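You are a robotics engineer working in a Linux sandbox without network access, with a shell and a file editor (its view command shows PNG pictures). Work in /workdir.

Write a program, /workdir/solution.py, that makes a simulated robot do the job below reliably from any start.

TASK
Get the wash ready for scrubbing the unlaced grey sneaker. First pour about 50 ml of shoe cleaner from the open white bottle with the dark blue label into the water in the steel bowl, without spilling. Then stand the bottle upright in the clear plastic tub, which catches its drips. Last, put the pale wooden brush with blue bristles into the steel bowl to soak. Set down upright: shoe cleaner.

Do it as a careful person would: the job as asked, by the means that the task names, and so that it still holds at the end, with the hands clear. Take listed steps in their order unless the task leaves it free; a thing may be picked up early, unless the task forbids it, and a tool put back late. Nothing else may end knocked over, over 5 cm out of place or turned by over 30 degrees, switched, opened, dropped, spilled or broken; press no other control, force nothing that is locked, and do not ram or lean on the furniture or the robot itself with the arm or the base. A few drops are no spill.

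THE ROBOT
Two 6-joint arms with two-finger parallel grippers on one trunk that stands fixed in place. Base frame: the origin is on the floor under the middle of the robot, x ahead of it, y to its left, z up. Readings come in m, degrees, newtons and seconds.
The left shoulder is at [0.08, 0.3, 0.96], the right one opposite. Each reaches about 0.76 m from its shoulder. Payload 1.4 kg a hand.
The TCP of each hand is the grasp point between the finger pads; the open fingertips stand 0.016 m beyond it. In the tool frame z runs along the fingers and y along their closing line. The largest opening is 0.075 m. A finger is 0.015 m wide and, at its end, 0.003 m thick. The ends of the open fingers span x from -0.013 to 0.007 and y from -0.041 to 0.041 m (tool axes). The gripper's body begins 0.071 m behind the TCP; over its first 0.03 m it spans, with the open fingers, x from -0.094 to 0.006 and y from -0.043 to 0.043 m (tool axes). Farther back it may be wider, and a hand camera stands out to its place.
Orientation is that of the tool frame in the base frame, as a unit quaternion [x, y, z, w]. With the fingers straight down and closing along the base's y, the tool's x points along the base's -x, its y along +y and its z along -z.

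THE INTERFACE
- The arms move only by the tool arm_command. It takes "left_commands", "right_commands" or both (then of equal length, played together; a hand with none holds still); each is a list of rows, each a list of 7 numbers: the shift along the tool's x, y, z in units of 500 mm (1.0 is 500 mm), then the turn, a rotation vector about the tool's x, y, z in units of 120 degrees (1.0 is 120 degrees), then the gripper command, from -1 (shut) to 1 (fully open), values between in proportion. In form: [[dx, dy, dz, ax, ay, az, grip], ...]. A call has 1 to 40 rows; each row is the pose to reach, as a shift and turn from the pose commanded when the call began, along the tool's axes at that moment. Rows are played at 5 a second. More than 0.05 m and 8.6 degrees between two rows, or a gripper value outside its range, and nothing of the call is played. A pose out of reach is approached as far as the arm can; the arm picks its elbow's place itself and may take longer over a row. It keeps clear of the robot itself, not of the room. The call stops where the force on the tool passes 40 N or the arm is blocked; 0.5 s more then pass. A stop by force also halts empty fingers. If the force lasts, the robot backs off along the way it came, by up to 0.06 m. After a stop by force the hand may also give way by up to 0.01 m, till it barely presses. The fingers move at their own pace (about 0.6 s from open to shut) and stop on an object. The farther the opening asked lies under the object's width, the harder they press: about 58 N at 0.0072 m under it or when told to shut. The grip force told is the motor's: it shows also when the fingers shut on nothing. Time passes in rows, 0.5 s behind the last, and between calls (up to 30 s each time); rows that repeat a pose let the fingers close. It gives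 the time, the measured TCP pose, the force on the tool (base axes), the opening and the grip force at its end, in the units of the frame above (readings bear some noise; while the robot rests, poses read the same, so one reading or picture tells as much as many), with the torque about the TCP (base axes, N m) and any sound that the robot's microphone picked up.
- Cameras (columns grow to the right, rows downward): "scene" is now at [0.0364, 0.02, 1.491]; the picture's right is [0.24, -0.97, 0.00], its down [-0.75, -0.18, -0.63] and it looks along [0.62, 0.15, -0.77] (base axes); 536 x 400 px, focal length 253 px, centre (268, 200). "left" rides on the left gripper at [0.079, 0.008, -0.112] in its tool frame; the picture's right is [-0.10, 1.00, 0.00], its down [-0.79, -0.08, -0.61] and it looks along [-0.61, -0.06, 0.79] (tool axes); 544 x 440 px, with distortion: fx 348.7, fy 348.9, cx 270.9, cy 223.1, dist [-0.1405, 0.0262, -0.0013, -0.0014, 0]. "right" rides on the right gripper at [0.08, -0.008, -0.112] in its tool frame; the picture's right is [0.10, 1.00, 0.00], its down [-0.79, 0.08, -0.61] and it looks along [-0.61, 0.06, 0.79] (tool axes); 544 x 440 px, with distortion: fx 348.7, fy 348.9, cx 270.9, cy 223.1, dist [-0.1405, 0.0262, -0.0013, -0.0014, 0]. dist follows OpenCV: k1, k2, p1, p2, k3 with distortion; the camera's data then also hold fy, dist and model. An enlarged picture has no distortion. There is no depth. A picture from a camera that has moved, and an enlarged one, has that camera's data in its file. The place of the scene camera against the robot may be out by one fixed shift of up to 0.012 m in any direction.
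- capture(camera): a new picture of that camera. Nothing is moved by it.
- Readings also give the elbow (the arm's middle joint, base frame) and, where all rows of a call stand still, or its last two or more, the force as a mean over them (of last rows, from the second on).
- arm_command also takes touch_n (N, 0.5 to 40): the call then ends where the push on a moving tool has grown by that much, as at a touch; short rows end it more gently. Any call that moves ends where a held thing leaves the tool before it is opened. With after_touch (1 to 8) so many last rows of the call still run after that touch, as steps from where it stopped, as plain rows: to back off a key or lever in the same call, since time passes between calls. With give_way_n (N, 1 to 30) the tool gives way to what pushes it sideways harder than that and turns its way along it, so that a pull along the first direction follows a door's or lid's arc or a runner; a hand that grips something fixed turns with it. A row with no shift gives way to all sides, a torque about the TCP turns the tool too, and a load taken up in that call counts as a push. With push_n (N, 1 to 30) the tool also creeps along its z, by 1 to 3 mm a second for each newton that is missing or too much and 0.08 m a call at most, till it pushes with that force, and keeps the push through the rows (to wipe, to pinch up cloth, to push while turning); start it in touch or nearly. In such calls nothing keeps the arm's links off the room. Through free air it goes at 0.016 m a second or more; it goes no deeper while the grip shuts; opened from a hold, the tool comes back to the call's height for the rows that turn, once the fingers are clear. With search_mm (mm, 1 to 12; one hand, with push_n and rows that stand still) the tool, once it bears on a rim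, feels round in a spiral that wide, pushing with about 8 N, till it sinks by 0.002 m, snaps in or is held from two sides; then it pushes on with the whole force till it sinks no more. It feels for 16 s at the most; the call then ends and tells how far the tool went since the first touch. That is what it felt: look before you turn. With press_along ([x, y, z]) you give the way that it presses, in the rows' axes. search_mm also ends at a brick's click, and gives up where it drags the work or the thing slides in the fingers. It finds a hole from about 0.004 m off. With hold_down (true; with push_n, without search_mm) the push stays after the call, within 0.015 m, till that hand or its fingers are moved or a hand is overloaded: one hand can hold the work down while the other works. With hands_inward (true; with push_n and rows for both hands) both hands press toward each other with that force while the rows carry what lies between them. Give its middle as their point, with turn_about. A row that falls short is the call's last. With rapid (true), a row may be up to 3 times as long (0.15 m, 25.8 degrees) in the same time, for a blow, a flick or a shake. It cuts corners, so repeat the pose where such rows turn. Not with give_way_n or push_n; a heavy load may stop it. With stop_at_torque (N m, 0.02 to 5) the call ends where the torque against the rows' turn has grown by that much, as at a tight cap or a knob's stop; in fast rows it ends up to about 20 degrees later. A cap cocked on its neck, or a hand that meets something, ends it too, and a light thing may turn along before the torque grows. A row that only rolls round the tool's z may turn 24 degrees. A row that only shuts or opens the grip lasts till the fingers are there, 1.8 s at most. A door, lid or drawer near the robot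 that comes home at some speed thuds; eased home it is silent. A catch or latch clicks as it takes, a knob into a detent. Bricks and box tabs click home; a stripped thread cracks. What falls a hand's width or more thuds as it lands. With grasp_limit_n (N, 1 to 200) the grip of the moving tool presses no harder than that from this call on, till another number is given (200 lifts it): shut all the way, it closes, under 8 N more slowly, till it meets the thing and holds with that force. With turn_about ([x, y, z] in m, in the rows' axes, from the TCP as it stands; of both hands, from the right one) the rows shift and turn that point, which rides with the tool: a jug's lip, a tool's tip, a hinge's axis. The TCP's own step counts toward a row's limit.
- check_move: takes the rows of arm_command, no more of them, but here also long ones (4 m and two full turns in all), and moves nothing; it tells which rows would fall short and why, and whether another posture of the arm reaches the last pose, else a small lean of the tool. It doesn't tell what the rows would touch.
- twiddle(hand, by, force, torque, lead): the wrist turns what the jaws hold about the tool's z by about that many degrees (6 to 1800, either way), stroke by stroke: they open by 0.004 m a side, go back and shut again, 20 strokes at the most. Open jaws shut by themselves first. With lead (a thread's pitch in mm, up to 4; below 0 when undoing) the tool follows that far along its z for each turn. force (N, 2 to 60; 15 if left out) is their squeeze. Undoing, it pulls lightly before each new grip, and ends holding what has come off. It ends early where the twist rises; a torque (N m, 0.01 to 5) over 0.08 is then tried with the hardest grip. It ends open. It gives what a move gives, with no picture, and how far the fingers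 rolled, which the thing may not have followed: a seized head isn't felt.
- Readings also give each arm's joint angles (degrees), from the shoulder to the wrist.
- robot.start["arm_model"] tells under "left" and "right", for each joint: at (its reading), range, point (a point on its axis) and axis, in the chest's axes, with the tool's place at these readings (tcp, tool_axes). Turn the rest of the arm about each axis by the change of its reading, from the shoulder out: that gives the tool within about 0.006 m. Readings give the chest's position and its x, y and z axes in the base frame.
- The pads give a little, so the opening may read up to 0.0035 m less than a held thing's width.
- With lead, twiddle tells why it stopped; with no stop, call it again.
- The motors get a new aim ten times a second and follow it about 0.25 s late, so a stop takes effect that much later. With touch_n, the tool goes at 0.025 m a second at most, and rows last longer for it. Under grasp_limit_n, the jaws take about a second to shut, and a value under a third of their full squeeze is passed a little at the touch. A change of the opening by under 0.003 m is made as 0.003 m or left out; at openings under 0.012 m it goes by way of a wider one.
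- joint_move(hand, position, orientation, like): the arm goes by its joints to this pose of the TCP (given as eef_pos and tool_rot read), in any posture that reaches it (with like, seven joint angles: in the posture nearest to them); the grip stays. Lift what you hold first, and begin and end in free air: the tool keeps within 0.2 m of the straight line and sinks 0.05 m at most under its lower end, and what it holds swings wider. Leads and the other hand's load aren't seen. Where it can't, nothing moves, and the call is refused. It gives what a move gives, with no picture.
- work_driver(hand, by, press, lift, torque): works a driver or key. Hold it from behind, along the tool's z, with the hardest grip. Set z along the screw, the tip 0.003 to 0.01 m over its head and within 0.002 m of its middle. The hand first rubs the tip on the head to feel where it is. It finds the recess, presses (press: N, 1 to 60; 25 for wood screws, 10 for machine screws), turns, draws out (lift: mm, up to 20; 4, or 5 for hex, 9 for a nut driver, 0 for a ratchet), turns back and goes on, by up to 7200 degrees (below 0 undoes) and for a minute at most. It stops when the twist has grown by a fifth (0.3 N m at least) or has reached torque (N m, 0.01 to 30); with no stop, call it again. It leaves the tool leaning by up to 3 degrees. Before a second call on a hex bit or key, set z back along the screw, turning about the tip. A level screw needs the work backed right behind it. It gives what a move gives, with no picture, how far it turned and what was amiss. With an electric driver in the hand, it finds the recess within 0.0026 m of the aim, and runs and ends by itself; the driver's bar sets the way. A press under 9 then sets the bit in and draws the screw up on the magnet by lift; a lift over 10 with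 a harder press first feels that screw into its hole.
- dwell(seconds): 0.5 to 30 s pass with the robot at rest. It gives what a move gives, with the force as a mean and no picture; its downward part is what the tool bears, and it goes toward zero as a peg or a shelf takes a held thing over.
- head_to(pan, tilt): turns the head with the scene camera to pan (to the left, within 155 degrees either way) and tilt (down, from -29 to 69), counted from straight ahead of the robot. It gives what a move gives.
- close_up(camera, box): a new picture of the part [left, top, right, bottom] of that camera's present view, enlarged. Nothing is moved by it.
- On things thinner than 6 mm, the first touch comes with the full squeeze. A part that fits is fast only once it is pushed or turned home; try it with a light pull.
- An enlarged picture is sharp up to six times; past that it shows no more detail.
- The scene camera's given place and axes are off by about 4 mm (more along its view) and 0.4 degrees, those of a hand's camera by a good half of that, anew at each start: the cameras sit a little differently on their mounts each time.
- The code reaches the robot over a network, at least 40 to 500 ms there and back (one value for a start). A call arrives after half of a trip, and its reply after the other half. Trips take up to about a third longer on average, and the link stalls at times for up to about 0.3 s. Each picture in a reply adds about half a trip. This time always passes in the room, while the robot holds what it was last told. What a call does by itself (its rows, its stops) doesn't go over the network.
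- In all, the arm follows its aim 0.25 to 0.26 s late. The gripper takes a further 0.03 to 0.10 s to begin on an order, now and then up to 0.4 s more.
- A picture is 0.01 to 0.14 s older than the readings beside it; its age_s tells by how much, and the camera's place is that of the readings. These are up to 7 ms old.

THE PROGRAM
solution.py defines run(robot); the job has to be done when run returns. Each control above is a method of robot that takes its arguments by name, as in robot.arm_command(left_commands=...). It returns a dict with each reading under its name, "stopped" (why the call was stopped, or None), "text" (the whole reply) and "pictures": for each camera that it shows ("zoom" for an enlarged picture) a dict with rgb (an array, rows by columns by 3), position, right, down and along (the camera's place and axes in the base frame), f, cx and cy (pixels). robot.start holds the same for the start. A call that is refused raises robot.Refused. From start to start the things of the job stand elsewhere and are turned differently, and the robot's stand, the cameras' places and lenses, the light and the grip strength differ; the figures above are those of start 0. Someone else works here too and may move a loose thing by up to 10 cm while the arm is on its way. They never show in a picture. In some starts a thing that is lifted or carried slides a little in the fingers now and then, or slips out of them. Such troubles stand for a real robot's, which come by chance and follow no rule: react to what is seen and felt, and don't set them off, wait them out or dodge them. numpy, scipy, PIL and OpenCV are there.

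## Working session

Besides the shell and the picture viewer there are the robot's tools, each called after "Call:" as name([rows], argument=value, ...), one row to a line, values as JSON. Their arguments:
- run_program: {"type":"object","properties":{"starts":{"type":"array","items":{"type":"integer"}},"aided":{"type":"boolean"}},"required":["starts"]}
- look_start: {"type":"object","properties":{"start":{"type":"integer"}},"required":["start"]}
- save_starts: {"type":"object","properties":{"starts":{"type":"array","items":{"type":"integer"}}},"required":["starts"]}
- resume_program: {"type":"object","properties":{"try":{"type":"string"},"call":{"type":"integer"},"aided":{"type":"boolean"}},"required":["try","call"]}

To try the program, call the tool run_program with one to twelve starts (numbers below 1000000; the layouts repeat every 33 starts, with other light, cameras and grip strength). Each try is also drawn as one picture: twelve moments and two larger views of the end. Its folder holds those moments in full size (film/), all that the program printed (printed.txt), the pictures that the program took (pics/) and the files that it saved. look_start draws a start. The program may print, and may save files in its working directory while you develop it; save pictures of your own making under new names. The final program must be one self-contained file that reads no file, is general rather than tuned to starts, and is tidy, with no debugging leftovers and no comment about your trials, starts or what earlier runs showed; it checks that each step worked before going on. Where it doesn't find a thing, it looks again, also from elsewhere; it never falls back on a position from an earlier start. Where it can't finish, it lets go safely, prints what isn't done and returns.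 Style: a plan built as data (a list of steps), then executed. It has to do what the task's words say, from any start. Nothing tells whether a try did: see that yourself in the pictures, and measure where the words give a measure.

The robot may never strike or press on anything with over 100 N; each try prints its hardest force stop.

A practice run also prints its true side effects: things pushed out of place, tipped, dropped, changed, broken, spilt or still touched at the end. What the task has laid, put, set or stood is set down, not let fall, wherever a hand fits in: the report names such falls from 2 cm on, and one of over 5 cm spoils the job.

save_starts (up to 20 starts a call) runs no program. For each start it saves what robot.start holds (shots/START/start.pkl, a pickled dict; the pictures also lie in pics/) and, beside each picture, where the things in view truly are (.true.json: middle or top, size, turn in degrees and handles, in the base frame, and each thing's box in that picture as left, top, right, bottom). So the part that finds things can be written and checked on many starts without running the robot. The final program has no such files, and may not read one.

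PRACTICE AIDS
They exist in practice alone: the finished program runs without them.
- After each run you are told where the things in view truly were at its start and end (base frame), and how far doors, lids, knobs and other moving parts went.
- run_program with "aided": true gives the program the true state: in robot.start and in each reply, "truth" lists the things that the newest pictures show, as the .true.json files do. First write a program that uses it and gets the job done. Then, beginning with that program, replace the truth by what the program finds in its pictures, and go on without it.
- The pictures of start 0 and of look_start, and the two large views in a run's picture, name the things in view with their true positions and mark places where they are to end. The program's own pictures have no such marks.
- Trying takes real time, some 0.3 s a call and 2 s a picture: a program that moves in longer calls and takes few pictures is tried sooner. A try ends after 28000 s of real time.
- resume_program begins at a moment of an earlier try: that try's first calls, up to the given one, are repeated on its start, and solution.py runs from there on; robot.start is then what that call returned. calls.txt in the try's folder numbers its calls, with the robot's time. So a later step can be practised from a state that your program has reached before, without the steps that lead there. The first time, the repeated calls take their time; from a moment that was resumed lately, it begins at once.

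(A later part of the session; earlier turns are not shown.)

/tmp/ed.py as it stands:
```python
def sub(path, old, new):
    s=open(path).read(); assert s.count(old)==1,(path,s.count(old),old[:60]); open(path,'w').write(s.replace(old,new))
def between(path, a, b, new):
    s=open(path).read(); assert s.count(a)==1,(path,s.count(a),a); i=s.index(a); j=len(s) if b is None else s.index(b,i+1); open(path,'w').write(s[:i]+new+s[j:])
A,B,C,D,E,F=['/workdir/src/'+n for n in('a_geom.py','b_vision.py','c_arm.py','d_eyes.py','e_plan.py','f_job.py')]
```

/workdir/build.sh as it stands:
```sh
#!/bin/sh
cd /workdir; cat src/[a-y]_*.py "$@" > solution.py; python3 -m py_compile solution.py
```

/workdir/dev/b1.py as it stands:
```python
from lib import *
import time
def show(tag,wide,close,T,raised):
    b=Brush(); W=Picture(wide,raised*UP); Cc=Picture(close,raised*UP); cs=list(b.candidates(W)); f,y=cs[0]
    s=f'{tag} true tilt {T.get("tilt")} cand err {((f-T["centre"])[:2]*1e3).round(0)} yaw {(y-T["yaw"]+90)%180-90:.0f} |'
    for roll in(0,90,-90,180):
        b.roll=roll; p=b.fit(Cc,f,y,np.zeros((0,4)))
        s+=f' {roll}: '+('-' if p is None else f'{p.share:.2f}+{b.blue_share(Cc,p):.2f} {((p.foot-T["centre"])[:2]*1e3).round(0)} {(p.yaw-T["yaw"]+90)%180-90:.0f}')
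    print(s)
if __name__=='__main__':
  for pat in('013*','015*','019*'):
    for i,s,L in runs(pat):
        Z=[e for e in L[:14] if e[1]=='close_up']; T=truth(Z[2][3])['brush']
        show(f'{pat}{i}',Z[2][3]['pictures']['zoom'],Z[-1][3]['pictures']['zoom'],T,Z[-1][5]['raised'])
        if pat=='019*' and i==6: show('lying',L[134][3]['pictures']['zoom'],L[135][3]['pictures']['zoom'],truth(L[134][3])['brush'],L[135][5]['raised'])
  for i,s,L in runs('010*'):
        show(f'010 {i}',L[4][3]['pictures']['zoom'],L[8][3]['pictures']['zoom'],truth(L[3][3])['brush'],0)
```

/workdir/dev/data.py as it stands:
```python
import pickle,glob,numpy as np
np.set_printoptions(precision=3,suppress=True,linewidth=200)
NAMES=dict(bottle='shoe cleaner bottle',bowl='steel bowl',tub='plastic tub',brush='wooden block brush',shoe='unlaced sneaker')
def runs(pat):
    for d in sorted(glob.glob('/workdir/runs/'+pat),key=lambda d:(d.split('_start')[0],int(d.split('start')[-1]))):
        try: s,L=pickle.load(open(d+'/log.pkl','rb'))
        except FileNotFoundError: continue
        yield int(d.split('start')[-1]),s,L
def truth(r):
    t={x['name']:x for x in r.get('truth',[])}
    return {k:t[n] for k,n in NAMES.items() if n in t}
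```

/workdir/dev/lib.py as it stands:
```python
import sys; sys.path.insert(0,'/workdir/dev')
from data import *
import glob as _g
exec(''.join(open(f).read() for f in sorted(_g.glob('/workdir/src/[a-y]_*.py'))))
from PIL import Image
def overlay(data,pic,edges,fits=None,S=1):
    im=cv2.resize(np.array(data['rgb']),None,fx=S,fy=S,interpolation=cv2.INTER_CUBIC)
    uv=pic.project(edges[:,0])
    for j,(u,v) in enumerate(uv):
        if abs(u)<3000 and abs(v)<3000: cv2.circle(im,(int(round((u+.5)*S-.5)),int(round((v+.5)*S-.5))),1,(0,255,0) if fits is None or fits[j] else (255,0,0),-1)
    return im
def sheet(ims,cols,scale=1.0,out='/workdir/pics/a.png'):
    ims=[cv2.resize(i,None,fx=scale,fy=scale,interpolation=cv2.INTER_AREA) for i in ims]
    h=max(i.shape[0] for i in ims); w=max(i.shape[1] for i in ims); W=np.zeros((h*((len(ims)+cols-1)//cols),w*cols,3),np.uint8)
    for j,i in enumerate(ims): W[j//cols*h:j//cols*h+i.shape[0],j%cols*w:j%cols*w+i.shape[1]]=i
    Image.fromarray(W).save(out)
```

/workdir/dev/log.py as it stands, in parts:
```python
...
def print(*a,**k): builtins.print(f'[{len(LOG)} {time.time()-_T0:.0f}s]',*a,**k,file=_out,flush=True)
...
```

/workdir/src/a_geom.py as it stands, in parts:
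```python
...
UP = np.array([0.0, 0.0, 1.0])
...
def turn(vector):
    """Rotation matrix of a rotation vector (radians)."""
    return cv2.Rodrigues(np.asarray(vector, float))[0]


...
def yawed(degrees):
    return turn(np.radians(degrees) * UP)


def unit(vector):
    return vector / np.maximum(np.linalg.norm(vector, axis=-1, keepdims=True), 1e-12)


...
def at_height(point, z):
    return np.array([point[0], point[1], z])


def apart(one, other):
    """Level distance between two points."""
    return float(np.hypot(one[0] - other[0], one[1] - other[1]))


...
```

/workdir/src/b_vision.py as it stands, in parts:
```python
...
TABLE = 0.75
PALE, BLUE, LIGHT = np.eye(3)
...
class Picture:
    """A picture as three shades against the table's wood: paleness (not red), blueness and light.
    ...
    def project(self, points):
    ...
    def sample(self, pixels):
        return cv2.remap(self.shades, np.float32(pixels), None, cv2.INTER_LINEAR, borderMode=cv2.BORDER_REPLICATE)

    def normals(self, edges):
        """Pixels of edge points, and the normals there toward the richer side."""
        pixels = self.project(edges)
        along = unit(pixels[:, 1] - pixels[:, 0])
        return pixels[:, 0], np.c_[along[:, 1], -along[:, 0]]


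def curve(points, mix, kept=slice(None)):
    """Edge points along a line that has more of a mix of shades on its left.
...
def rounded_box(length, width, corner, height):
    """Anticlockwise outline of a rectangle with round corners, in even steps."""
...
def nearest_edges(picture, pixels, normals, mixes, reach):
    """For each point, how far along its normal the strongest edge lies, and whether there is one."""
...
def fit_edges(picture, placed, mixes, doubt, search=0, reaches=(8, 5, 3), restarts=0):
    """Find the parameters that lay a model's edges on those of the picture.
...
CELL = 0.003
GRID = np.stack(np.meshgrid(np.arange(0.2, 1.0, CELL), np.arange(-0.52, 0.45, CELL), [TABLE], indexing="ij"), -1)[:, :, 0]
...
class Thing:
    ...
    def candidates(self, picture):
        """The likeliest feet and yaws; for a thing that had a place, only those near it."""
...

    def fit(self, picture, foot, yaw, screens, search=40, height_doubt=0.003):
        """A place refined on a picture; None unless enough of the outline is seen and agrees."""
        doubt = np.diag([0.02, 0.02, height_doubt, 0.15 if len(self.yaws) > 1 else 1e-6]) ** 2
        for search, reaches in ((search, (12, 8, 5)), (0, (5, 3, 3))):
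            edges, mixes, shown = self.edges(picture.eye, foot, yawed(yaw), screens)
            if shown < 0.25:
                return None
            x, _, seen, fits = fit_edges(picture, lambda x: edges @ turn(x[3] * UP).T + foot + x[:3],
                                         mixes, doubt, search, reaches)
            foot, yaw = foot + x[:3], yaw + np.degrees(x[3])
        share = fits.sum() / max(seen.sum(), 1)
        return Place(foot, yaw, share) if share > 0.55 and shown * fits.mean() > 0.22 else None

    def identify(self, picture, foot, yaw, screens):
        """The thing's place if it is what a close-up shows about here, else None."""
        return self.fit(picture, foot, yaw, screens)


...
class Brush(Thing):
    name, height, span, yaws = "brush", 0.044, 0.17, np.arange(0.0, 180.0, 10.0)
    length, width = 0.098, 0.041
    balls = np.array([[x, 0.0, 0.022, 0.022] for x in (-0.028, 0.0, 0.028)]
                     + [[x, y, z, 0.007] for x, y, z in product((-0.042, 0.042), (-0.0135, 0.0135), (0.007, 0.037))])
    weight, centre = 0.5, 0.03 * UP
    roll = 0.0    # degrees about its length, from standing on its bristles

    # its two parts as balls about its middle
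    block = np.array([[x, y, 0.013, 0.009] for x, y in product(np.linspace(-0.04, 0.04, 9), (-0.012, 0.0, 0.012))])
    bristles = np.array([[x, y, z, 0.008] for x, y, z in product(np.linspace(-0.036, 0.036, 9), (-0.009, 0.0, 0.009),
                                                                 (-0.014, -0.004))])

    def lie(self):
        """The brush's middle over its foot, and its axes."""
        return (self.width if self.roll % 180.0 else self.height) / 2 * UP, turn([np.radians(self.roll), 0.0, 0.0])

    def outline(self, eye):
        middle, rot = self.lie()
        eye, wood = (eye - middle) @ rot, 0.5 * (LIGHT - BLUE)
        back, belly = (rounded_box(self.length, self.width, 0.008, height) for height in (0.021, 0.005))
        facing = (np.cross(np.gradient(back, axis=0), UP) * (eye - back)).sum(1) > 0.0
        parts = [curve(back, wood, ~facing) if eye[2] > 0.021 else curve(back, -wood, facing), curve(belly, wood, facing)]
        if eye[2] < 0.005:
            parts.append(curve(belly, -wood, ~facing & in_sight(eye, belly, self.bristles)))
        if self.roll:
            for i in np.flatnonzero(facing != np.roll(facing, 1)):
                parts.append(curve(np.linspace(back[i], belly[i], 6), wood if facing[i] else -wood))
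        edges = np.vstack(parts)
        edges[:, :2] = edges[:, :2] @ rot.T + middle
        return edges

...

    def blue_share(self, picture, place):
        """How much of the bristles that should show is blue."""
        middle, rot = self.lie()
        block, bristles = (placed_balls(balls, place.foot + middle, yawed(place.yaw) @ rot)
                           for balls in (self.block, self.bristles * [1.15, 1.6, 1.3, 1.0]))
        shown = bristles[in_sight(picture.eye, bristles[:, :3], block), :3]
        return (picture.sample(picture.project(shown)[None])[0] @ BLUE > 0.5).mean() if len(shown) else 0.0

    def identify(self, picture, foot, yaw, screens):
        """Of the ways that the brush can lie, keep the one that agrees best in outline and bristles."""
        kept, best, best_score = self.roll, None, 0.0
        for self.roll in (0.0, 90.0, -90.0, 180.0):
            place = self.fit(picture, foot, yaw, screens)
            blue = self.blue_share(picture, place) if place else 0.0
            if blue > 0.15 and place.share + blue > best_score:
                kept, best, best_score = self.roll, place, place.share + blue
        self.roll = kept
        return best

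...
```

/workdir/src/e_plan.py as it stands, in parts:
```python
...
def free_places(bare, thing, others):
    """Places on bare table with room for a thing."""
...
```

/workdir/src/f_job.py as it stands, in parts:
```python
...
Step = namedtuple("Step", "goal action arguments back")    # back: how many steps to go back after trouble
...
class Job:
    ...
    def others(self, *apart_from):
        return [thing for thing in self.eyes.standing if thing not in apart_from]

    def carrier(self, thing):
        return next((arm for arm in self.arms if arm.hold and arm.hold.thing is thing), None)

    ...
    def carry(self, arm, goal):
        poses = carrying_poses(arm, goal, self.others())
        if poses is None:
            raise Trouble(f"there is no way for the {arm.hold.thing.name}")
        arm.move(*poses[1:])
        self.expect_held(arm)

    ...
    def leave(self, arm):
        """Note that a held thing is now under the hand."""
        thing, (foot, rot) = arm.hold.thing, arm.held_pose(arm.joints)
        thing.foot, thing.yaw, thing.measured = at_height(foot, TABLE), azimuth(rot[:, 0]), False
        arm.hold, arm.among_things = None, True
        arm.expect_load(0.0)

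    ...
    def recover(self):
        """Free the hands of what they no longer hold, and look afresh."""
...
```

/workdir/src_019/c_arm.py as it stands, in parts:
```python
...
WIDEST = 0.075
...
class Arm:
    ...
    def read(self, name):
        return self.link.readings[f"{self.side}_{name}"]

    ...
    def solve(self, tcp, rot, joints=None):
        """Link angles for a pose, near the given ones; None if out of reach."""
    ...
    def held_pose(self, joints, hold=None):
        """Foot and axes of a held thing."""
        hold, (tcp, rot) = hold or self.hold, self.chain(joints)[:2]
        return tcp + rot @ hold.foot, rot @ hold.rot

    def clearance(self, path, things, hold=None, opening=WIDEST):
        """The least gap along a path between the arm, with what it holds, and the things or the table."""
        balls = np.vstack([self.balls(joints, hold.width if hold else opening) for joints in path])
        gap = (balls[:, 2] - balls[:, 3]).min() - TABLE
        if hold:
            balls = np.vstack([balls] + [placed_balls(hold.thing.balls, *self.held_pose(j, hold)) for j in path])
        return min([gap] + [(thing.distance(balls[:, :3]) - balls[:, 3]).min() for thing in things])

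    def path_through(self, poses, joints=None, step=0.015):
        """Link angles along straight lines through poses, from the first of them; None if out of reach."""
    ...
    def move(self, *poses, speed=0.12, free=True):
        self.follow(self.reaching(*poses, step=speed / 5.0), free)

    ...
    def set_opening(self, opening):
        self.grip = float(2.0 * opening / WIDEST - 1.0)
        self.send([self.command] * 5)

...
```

View /workdir/pics/a.png

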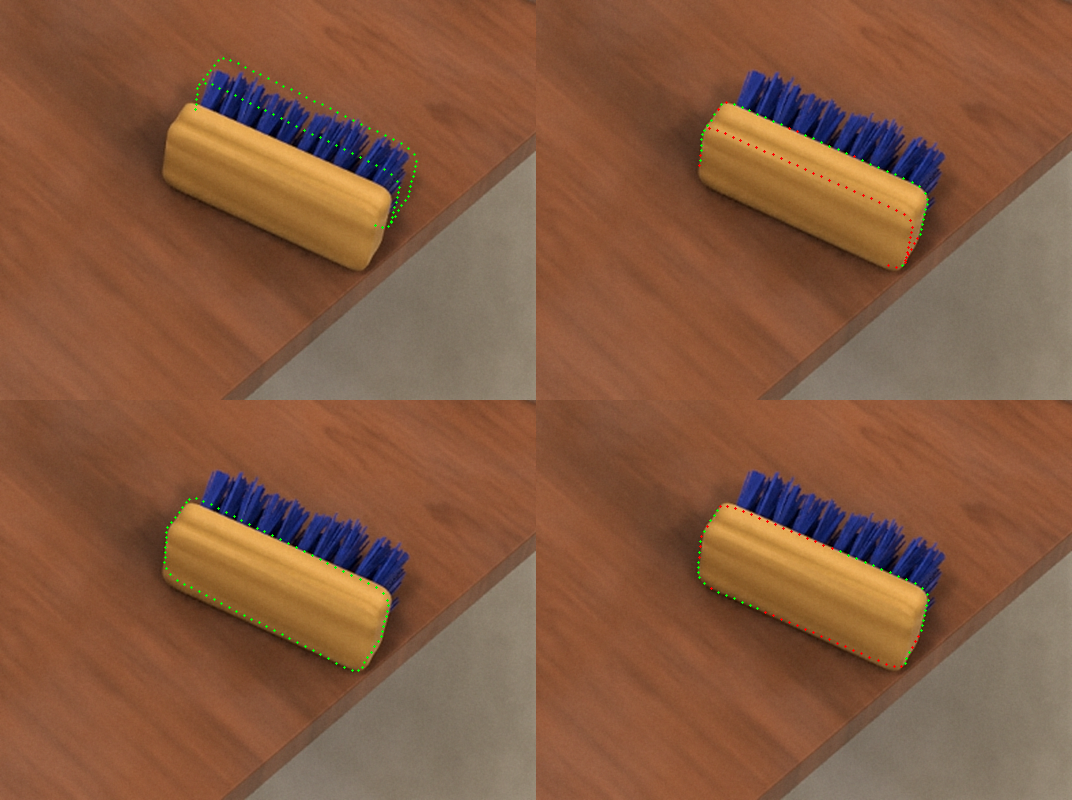

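```bash
cd /workdir/dev; cat > b3.py <<'EOF'
from lib import *
from scipy.optimize import minimize
def outl(eye,roll,P):
    ln,wd,top,bot,rt,rb,cr=P
    mid=(0.0205 if roll%180 else 0.022)*UP; rot=turn([np.radians(roll),0,0]); eye=(eye-mid)@rot; wood=0.5*(LIGHT-BLUE)
    back=rounded_box(ln-2*rt,wd-2*rt,max(cr-rt,0.0005),top-rt); belly=rounded_box(ln-2*rb,wd-2*rb,max(cr-rb,0.0005),bot+rb)
    facing=(np.cross(np.gradient(back,axis=0),UP)*(eye-back)).sum(1)>0
    def rim(p,r,sg,keep):
        q=p+sg*r*unit(np.cross(np.gradient(p,axis=0),eye-p)); e=curve(p,sg*wood); e[:,:2]+=(q-p)[:,None]; return e[keep]
    parts=[rim(back,rt,1,~facing) if eye[2]>0.02 else rim(back,rt,-1,facing), rim(belly,rb,1,facing)]
    e=np.vstack(parts); e[:,:2]=e[:,:2]@rot.T+mid; return e
cases=[]
for pat in('013*',):
    for i,s,L in runs(pat):
        Z=[e for e in L[:14] if e[1]=='close_up']; r=Z[-1][5]['raised']*UP; b=Brush(); W=Picture(Z[2][3]['pictures']['zoom'],r); Cc=Picture(Z[-1][3]['pictures']['zoom'],r)
        p=b.fit(Cc,*next(b.candidates(W)),np.zeros((0,4))); cases.append((Cc,p.foot,p.yaw,0))
_,s,L=next(runs('019_start6')); r=L[135][5]['raised']*UP
for k in(135,136):
    cases.append((Picture(L[k][3]['pictures']['zoom'],r),np.array([0.558,-0.0725,0.75]),63.,-85))
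P0=np.array([.098,.041,.022,.004,.004,.002,.008])
sig=np.r_[[.003]*7]
def place(c,P,x):
    e=outl(yawed(c[2]).T@(c[0].eye-c[1]),c[3],P); return e[:,:2]@yawed(c[2]+x[2]).T+at_height(c[1],TABLE)+[x[0],x[1],0],e[:,2]
X=[np.zeros(3) for c in cases]
for it,reach in enumerate((10,8,5,4,3,3)):
    J=[];R=[]
    for k,c in enumerate(cases):
        e,m=place(c,P0,X[k]); px,nm=c[0].normals(e); off,found=nearest_edges(c[0],px,nm,m,reach)
        j=np.zeros((len(off),7+3*len(cases)))
        for a in range(7):
            e2=place(c,P0+1e-6*np.eye(7)[a],X[k])[0]
            if len(e2)==len(e): j[:,a]=((c[0].project(e2[:,0])-px)*nm).sum(1)/1e-6
        for a in range(3): j[:,7+3*k+a]=((c[0].project(place(c,P0,X[k]+1e-5*np.eye(3)[a])[0][:,0])-px)*nm).sum(1)/1e-5
        w=found/(1+(off/(reach/2))**2)*(2 if c[3] else 1); J.append(j*w[:,None]); R.append(off*w)
        if it==5: print(c[3],(np.abs(off)<1.5).mean().round(2),end='; ')
    J=np.vstack(J); d=np.linalg.solve(J.T@J+np.diag(np.r_[1/sig**2,[1,1,1e-3]*len(cases)]),J.T@np.concatenate(R))
    P0=P0+d[:7]; X=[x+d[7+3*k:10+3*k] for k,x in enumerate(X)]; print(P0*1e3)
EOF
python b3.py
```

```text
[98.197 41.231 22.834  6.36   2.771 -0.352  7.61 ]
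[98.101 41.155 22.177  6.248  1.95  -0.72   7.556]
[98.065 41.127 21.721  6.007  1.333 -0.561  7.562]
[98.073 41.125 21.705  5.993  1.325 -0.563  7.549]
[98.052 41.116 21.737  6.036  1.269 -0.526  7.53 ]
0 1.0; 0 1.0; 0 1.0; 0 1.0; 0 1.0; 0 1.0; 0 1.0; 0 1.0; 0 1.0; 0 1.0; 0 1.0; 0 1.0; -85 1.0; -85 1.0; [98.072 41.116 21.688  6.005  1.248 -0.519  7.534]
```

```bash
cd /workdir; cat > /tmp/e2.py <<'EOF'
exec(open('/tmp/ed.py').read())
sub(B,'''        back, belly = (rounded_box(self.length, self.width, 0.008, height) for height in (0.021, 0.005))
''','''        back = rounded_box(self.length - 0.001, self.width - 0.001, 0.007, 0.0213)
        belly = rounded_box(self.length, self.width, 0.0075, 0.0057)
''')
sub(B,'(0.0, 90.0, -90.0, 180.0)','(0.0, 85.0, -85.0, 180.0)')
sub(B,'if eye[2] > 0.021 else','if eye[2] > back[0, 2] else')
sub(B,'if eye[2] < 0.005:','if eye[2] < belly[0, 2]:')
sub(B,'self.bristles * [1.15, 1.6, 1.3, 1.0]','self.bristles * [1.05, 1.6, 1.15, 1.0]')
EOF
python /tmp/e2.py; cd dev; sed -i 's/(0,90,-90,180)/(0,85,-85,180)/' b1.py; python b1.py
cat > /workdir/dev/drop.py <<'EOF'

_rng=np.random.default_rng()
def _drop(self,lift,roll):
    arm=self.carrier(self.brush)
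    room=cv2.distanceTransform(cv2.medianBlur(np.uint8(self.eyes.bare),3),cv2.DIST_L2,5)*CELL
    pl=free_places(self.eyes.bare,self.brush,self.others())
    pl=[p for p in pl if apart(p,self.left.base)<0.56]
    place=max(pl,key=lambda p: room[tuple(np.round((p-GRID[0,0])[:2]/CELL).astype(int))])
    now=arm.pose; self.carry(arm,(at_height(place,TABLE+0.036+lift),now[1]))
    tcp,rot=arm.pose; ax=arm.held_pose(arm.joints)[1][:,0]
    for k in (1,-1,0.7,-0.7,0.4,0):
        goal=(tcp,turn(np.radians(roll*k)*ax)@rot)
        if arm.path_through([arm.pose,goal],arm.joints) and arm.clearance([arm.solve(*goal,arm.joints)],self.others(),arm.hold)>0.01: break
    arm.move(goal); print('drop roll',roll*k)
    arm.set_opening(WIDEST); self.leave(arm); self.recover()
    print('after drop',self.brush.roll,self.brush.foot,self.brush.yaw,TRUTH.get('brush'))
_plan=Job.plan
def _p(self):
    p=_plan(self); out=p[:3]
    for lift,roll in ((0.05,35),(0.09,50),(0.07,-45)):
        out+=p[-3:-1]+[Step('drop',_drop,(self,lift,roll),2)]
    return out+p[-3:]
Job.plan=_p
_lr=Job.look_round
def _look(self):
    self.poured=50; _lr(self)
Job.look_round=_look
EOF
cd /workdir; ./build.sh dev/log.py dev/drop.py
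```

```text
013*0 true tilt 0 cand err [ 5. 15.] yaw 6 | 0: 0.93+0.25 [ 3. 12.] 0 85: - -85: - 180: -
013*1 true tilt 0 cand err [-5. -2.] yaw 2 | 0: 0.89+0.50 [-14.  -1.] -0 85: - -85: - 180: -
013*4 true tilt 0 cand err [  3. -12.] yaw 7 | 0: 0.87+0.50 [ -4. -10.] 0 85: - -85: - 180: -
013*5 true tilt 0 cand err [7. 2.] yaw 8 | 0: 0.83+0.00 [8. 1.] 1 85: - -85: - 180: -
013*6 true tilt 0 cand err [3. 7.] yaw 3 | 0: 0.91+1.00 [-3.  8.] 0 85: - -85: - 180: -
013*7 true tilt 0 cand err [12.  3.] yaw 4 | 0: 0.89+0.50 [5. 4.] -0 85: - -85: 0.67+0.00 [31.  2.] 0 180: -
013*8 true tilt 0 cand err [7. 8.] yaw 4 | 0: 0.91+0.44 [2. 7.] -0 85: - -85: - 180: -
013*9 true tilt 0 cand err [9. 7.] yaw 0 | 0: 0.89+0.92 [4. 9.] 0 85: - -85: - 180: 0.60+0.00 [22. 10.] 1
013*12 true tilt 0 cand err [-7. -1.] yaw -1 | 0: 0.87+0.39 [-13.   0.] -0 85: - -85: - 180: -
013*14 true tilt 0 cand err [-7. -3.] yaw 4 | 0: 0.83+0.33 [-6. -4.] 1 85: - -85: - 180: -
013*20 true tilt 0 cand err [10. -6.] yaw -2 | 0: 0.91+1.00 [10. -4.] -0 85: - -85: - 180: -
013*31 true tilt 0 cand err [12.  0.] yaw 5 | 0: 0.90+1.00 [5. 4.] -0 85: - -85: - 180: -
015*1 true tilt 0 cand err [-5. -2.] yaw 2 | 0: 0.81+0.50 [-14.  -1.] -0 85: - -85: - 180: -
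015*4 true tilt 0 cand err [  3. -12.] yaw 7 | 0: 0.90+0.50 [ -4. -10.] 0 85: - -85: - 180: -
015*20 true tilt 0 cand err [10. -6.] yaw -2 | 0: 0.90+1.00 [10. -4.] -0 85: - -85: - 180: -
019*1 true tilt 0 cand err [-5. -2.] yaw 2 | 0: 0.94+0.50 [-14.  -1.] -0 85: - -85: - 180: -
019*4 true tilt 0 cand err [  3. -12.] yaw 7 | 0: 0.89+0.50 [ -4. -10.] 0 85: - -85: - 180: -
019*6 true tilt 0 cand err [3. 7.] yaw 3 | 0: 0.89+1.00 [-3.  8.] 0 85: - -85: - 180: -
lying true tilt 85 cand err [2. 7.] yaw -3 | 0: - 85: - -85: 0.89+0.96 [-1.  8.] 0 180: -
019*9 true tilt 0 cand err [6. 7.] yaw 0 | 0: 0.94+0.92 [4. 9.] 0 85: - -85: - 180: -
019*12 true tilt 0 cand err [-7. -1.] yaw -1 | 0: 0.83+0.39 [-13.   0.] -0 85: - -85: - 180: -
019*26 true tilt 0 cand err [-5. 15.] yaw 2 | 0: 0.89+0.67 [-13.  11.] 0 85: - -85: - 180: -
019*27 true tilt 0 cand err [-1. -8.] yaw -3 | 0: 0.96+0.61 [-8. -7.] -0 85: - -85: - 180: -
019*31 true tilt 0 cand err [12.  0.] yaw 5 | 0: 0.91+1.00 [5. 4.] -0 85: - -85: - 180: -
010 1 true tilt 0 cand err [-5. -2.] yaw 2 | 0: 0.83+0.50 [-13.  -0.] -0 85: - -85: - 180: -
010 3 true tilt 0 cand err [5. 4.] yaw -5 | 0: 0.96+0.00 [3. 5.] 0 85: - -85: - 180: 0.60+0.00 [13.  5.] 0
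010 7 true tilt 0 cand err [15.  3.] yaw 4 | 0: 0.91+0.50 [7. 4.] 0 85: - -85: 0.70+0.00 [34.  3.] 0 180: -
010 9 true tilt 0 cand err [18. 10.] yaw 0 | 0: 0.77+0.92 [8. 9.] 0 85: - -85: - 180: -
010 12 true tilt 0 cand err [-7. -1.] yaw -1 | 0: 0.94+0.39 [-13.   0.] -0 85: - -85: - 180: -
010 13 true tilt 0 cand err [15.  9.] yaw -2 | 0: 0.86+0.45 [7. 9.] -0 85: - -85: - 180: -
010 16 true tilt 0 cand err [10. -6.] yaw 1 | 0: 0.56+0.00 [ 5. -4.] 0 85: - -85: - 180: -
010 18 true tilt 0 cand err [0. 5.] yaw 0 | 0: 0.87+0.85 [-7.  3.] 0 85: - -85: - 180: -
010 22 true tilt 0 cand err [17.  7.] yaw 7 | 0: 0.90+0.64 [12.  3.] 0 85: - -85: - 180: -
010 26 true tilt 0 cand err [ 4. 15.] yaw 2 | 0: - 85: - -85: - 180: -
010 27 true tilt 0 cand err [  2. -11.] yaw -3 | 0: 0.91+0.61 [-7. -7.] -0 85: - -85: - 180: -
010 31 true tilt 0 cand err [15.  0.] yaw 5 | 0: 0.96+0.94 [6. 4.] -0 85: - -85: - 180: -
```

```bash
cd /workdir; cat > /tmp/e3.py <<'EOF'
exec(open('/tmp/ed.py').read())
sub(B,'''        back = rounded_box(self.length - 0.001, self.width - 0.001, 0.007, 0.0213)
        belly = rounded_box(self.length, self.width, 0.0075, 0.0057)
''','''        back, belly = (rounded_box(self.length, self.width, 0.0075, height) for height in (0.0212, 0.0055))
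''')
between(B,'    # its two parts as balls','    def lie(','''    bristles = np.array([[x, y, z, 0.008]    # balls about its middle
                         for x, y, z in product(np.linspace(-0.036, 0.036, 9), (-0.009, 0.0, 0.009), (-0.014, -0.004))])

''')
sub(B,'''from standing on its bristles

''','''from standing on its bristles
''')
between(B,'    def blue_share','    def identify(self, picture, foot, yaw, screens):\n        """Of','''    def blue_share(self, picture, place):
        """How much of a line round the bristles' tips shows blue."""
        middle, rot = self.lie()
        tips = rounded_box(self.length - 0.008, self.width - 0.006, 0.008, -0.017) @ rot.T + middle
        return (picture.sample(picture.project(tips @ yawed(place.yaw).T + place.foot)[None])[0] @ BLUE > 0.5).mean()

''')
sub(B,'''            blue = self.blue_share(picture, place) if place else 0.0
            if blue > 0.15 and place.share + blue > best_score:
                kept, best, best_score = self.roll, place, place.share + blue
''','''            if place and place.share > best_share and self.blue_share(picture, place) > 0.05:
                kept, best, best_share = self.roll, place, place.share
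''')
sub(B,'kept, best, best_score = self.roll, None, 0.0','kept, best, best_share = self.roll, None, 0.0')
sub(B,'keep the one that agrees best in outline and bristles.','keep the one with blue bristles whose outline agrees best.')
sub(B,'def fit(self, picture, foot, yaw, screens, search=40, height_doubt=0.003):','def fit(self, picture, foot, yaw, screens, search=40, height_doubt=0.003, restarts=0):')
sub(B,'''        for search, reaches in ((search, (12, 8, 5)), (0, (5, 3, 3))):''','''        for stage in ((search, (12, 8, 5), restarts), (0, (5, 3, 3))):''')
sub(B,'''placed = ''' if False else '''            x, _, seen, fits = fit_edges(picture, lambda x: edges @ turn(x[3] * UP).T + foot + x[:3],
                                         mixes, doubt, search, reaches)
''','''            x, _, seen, fits = fit_edges(picture, lambda x: edges @ turn(x[3] * UP).T + foot + x[:3], mixes, doubt, *stage)
''')
sub(B,'place = self.fit(picture, foot, yaw, screens)','place = self.fit(picture, foot, yaw, screens, restarts=5)')
EOF
python /tmp/e3.py; cd dev; sed -i 's/np.zeros((0,4)))/np.zeros((0,4)),restarts=5)/' b1.py; time python b1.py; cd ..; ./build.sh dev/log.py dev/drop.py
```

```text
013*0 true tilt 0 cand err [ 5. 15.] yaw 6 | 0: 0.87+0.46 [ 6. 12.] 0 85: - -85: - 180: -
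013*1 true tilt 0 cand err [-5. -2.] yaw 2 | 0: 0.99+0.49 [-12.  -0.] -0 85: - -85: - 180: -
013*4 true tilt 0 cand err [  3. -12.] yaw 7 | 0: 0.89+0.43 [ -2. -10.] 0 85: - -85: - 180: -
013*5 true tilt 0 cand err [7. 2.] yaw 8 | 0: 0.87+0.11 [9. 1.] 1 85: - -85: - 180: -
013*6 true tilt 0 cand err [3. 7.] yaw 3 | 0: 0.93+0.44 [-0.  8.] 0 85: - -85: - 180: -
013*7 true tilt 0 cand err [12.  3.] yaw 4 | 0: 0.89+0.40 [8. 3.] 0 85: - -85: 0.67+0.00 [32.  2.] -0 180: -
013*8 true tilt 0 cand err [7. 8.] yaw 4 | 0: 0.91+0.39 [4. 7.] -0 85: - -85: - 180: -
013*9 true tilt 0 cand err [9. 7.] yaw 0 | 0: 0.94+0.46 [6. 9.] 0 85: - -85: - 180: -
013*12 true tilt 0 cand err [-7. -1.] yaw -1 | 0: 0.91+0.41 [-11.  -0.] -0 85: - -85: - 180: -
013*14 true tilt 0 cand err [-7. -3.] yaw 4 | 0: 0.91+0.13 [-4. -4.] 1 85: - -85: - 180: -
013*20 true tilt 0 cand err [10. -6.] yaw -2 | 0: 0.93+0.33 [12. -4.] -0 85: - -85: - 180: -
013*31 true tilt 0 cand err [12.  0.] yaw 5 | 0: 0.87+0.50 [8. 3.] -0 85: - -85: - 180: -
015*1 true tilt 0 cand err [-5. -2.] yaw 2 | 0: 0.99+0.49 [-12.  -0.] -0 85: - -85: - 180: -
015*4 true tilt 0 cand err [  3. -12.] yaw 7 | 0: 0.91+0.43 [ -2. -10.] 0 85: - -85: - 180: -
015*20 true tilt 0 cand err [10. -6.] yaw -2 | 0: 0.96+0.33 [12. -4.] -0 85: - -85: - 180: -
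019*1 true tilt 0 cand err [-5. -2.] yaw 2 | 0: 0.93+0.49 [-12.  -0.] -0 85: - -85: - 180: -
019*4 true tilt 0 cand err [  3. -12.] yaw 7 | 0: 0.91+0.43 [ -2. -10.] 0 85: - -85: - 180: -
019*6 true tilt 0 cand err [3. 7.] yaw 3 | 0: 0.90+0.44 [-1.  7.] 0 85: - -85: - 180: -
lying true tilt 85 cand err [2. 7.] yaw -3 | 0: - 85: - -85: 0.83+0.51 [1. 7.] 0 180: -
019*9 true tilt 0 cand err [6. 7.] yaw 0 | 0: 0.93+0.47 [6. 9.] 0 85: - -85: - 180: -
019*12 true tilt 0 cand err [-7. -1.] yaw -1 | 0: 0.94+0.41 [-11.  -0.] -0 85: - -85: - 180: -
019*26 true tilt 0 cand err [-5. 15.] yaw 2 | 0: 0.87+0.47 [-10.  11.] 0 85: - -85: - 180: -
019*27 true tilt 0 cand err [-1. -8.] yaw -3 | 0: 0.96+0.50 [-5. -7.] -0 85: - -85: - 180: -
019*31 true tilt 0 cand err [12.  0.] yaw 5 | 0: 0.91+0.50 [8. 3.] -0 85: - -85: - 180: -
010 1 true tilt 0 cand err [-5. -2.] yaw 2 | 0: 0.97+0.49 [-11.  -0.] -0 85: - -85: - 180: -
010 3 true tilt 0 cand err [5. 4.] yaw -5 | 0: 0.91+0.39 [4. 5.] 0 85: - -85: - 180: -
010 7 true tilt 0 cand err [15.  3.] yaw 4 | 0: 0.87+0.40 [9. 3.] -0 85: - -85: 0.74+0.00 [35.  2.] 0 180: -
010 9 true tilt 0 cand err [18. 10.] yaw 0 | 0: 0.90+0.46 [8. 9.] 0 85: - -85: - 180: -
010 12 true tilt 0 cand err [-7. -1.] yaw -1 | 0: 0.96+0.46 [-11.  -1.] -0 85: - -85: - 180: -
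010 13 true tilt 0 cand err [15.  9.] yaw -2 | 0: 0.89+0.47 [9. 9.] -0 85: - -85: - 180: -
010 16 true tilt 0 cand err [10. -6.] yaw 1 | 0: 0.94+0.09 [ 6. -5.] -0 85: - -85: - 180: -
010 18 true tilt 0 cand err [0. 5.] yaw 0 | 0: 1.00+0.50 [-5.  3.] 0 85: - -85: - 180: -
010 22 true tilt 0 cand err [17.  7.] yaw 7 | 0: 0.91+0.43 [13.  3.] 0 85: - -85: - 180: -
010 26 true tilt 0 cand err [ 4. 15.] yaw 2 | 0: 0.71+0.49 [-6. 11.] 0 85: - -85: - 180: -
010 27 true tilt 0 cand err [  2. -11.] yaw -3 | 0: 0.90+0.50 [-5. -7.] -0 85: - -85: - 180: -
010 31 true tilt 0 cand err [15.  0.] yaw 5 | 0: 0.90+0.50 [8. 3.] -0 85: - -85: - 180: -
real	0m41.014s
user	0m41.625s
sys	0m1.707s
```

```bash
cd /workdir; sed -i 's/self.blue_share(picture, place) > 0.05/self.blue_share(picture, place) > 0.03/' src/b_vision.py; ./build.sh dev/log.py dev/drop.py; python -c "import ast;ast.parse(open('solution.py').read())"
```

```text
(no output)
```

Call:
run_program(starts=[0,5,16,10], aided=true)

```text
start 0: the program ran to its end; ended at 423 s after 211 calls; force stops 0; side effects: scrub brush was dropped, not set down; wooden block brush was let fall 10 cm into its place; picture: runs/020_start0/film.png
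truly, at the start (base frame, m): shoe cleaner bottle middle [0.728, 0.037, 0.844], turned -22.0 degrees; steel bowl middle [0.573, 0.153, 0.793], turned 46.0 degrees; plastic tub middle [0.709, -0.17, 0.77], turned 20.0 degrees; wooden block brush middle [0.549, -0.031, 0.772], turned 154.0 degrees; shoelace middle [0.501, 0.479, 0.752]; unlaced sneaker middle [0.684, 0.35, 0.814], turned 157.0 degrees
truly, at the end (base frame, m): shoe cleaner bottle middle [0.728, 0.037, 0.844], turned -22.0 degrees; steel bowl middle [0.573, 0.153, 0.793], turned 46.0 degrees; plastic tub middle [0.709, -0.17, 0.77], turned 20.0 degrees; wooden block brush middle [0.373, 0.211, 0.77], turned -180.0 degrees

start 5: the program ran to its end; ended at 228 s after 105 calls; force stops 0; side effects: none; picture: runs/020_start5/film.png
truly, at the start (base frame, m): shoe cleaner bottle middle [0.684, 0.082, 0.844], turned 125.0 degrees; steel bowl middle [0.515, 0.197, 0.793], turned -145.0 degrees; plastic tub middle [0.606, -0.148, 0.77], turned 56.0 degrees; wooden block brush middle [0.412, -0.018, 0.772], turned 172.0 degrees; shoelace middle [0.501, 0.479, 0.752]; unlaced sneaker middle [0.684, 0.35, 0.814], turned 157.0 degrees
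truly, at the end (base frame, m): shoe cleaner bottle middle [0.684, 0.082, 0.844], turned 125.0 degrees; steel bowl middle [0.515, 0.197, 0.793], turned -145.0 degrees; plastic tub middle [0.606, -0.148, 0.77], turned 56.0 degrees; wooden block brush middle [0.515, 0.201, 0.798], turned 168.0 degrees; shoelace middle [0.501, 0.479, 0.752]; unlaced sneaker middle [0.684, 0.35, 0.814], turned 157.0 degrees

start 16: the program ran to its end; ended at 732 s after 221 calls; force stops 0; side effects: scrub brush was dropped, not set down; wooden block brush was let fall 8 cm into its place; picture: runs/020_start16/film.png
truly, at the start (base frame, m): shoe cleaner bottle middle [0.65, 0.097, 0.844], turned 126.0 degrees; steel bowl middle [0.474, 0.148, 0.793], turned -45.0 degrees; plastic tub middle [0.524, -0.153, 0.77], turned -118.0 degrees; wooden block brush middle [0.346, -0.004, 0.772], turned 179.0 degrees; shoelace middle [0.43, 0.479, 0.752]; unlaced sneaker middle [0.613, 0.35, 0.814], turned 157.0 degrees; horsehair brush middle [0.791, 0.267, 0.771], turned 1.0 degrees
truly, at the end (base frame, m): shoe cleaner bottle middle [0.65, 0.097, 0.844], turned 126.0 degrees; steel bowl middle [0.474, 0.148, 0.793], turned -45.0 degrees; plastic tub middle [0.534, -0.16, 0.77], turned -125.0 degrees; wooden block brush middle [0.45, -0.11, 0.772], turned -137.0 degrees; shoelace middle [0.43, 0.479, 0.752]; unlaced sneaker middle [0.613, 0.35, 0.814], turned 157.0 degrees

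start 10: the program ran to its end; ended at 1215 s after 543 calls; force stops 0; side effects: scrub brush on the floor; scrub brush was dropped, not set down; picture: runs/020_start10/film.png
truly, at the start (base frame, m): shoe cleaner bottle middle [0.651, 0.052, 0.844], turned 40.0 degrees; steel bowl middle [0.508, 0.19, 0.793], turned 22.0 degrees; plastic tub middle [0.675, -0.097, 0.77], turned 31.0 degrees; wooden block brush middle [0.439, 0.004, 0.772], turned 166.0 degrees; shoelace middle [0.501, 0.479, 0.752]; unlaced sneaker middle [0.684, 0.35, 0.814], turned 157.0 degrees
truly, at the end (base frame, m): shoe cleaner bottle middle [0.651, 0.052, 0.844], turned 40.0 degrees; steel bowl middle [0.508, 0.19, 0.793], turned 22.0 degrees; plastic tub middle [0.675, -0.097, 0.77], turned 31.0 degrees; shoelace middle [0.501, 0.479, 0.752]; unlaced sneaker middle [0.684, 0.35, 0.814], turned 157.0 degrees
```

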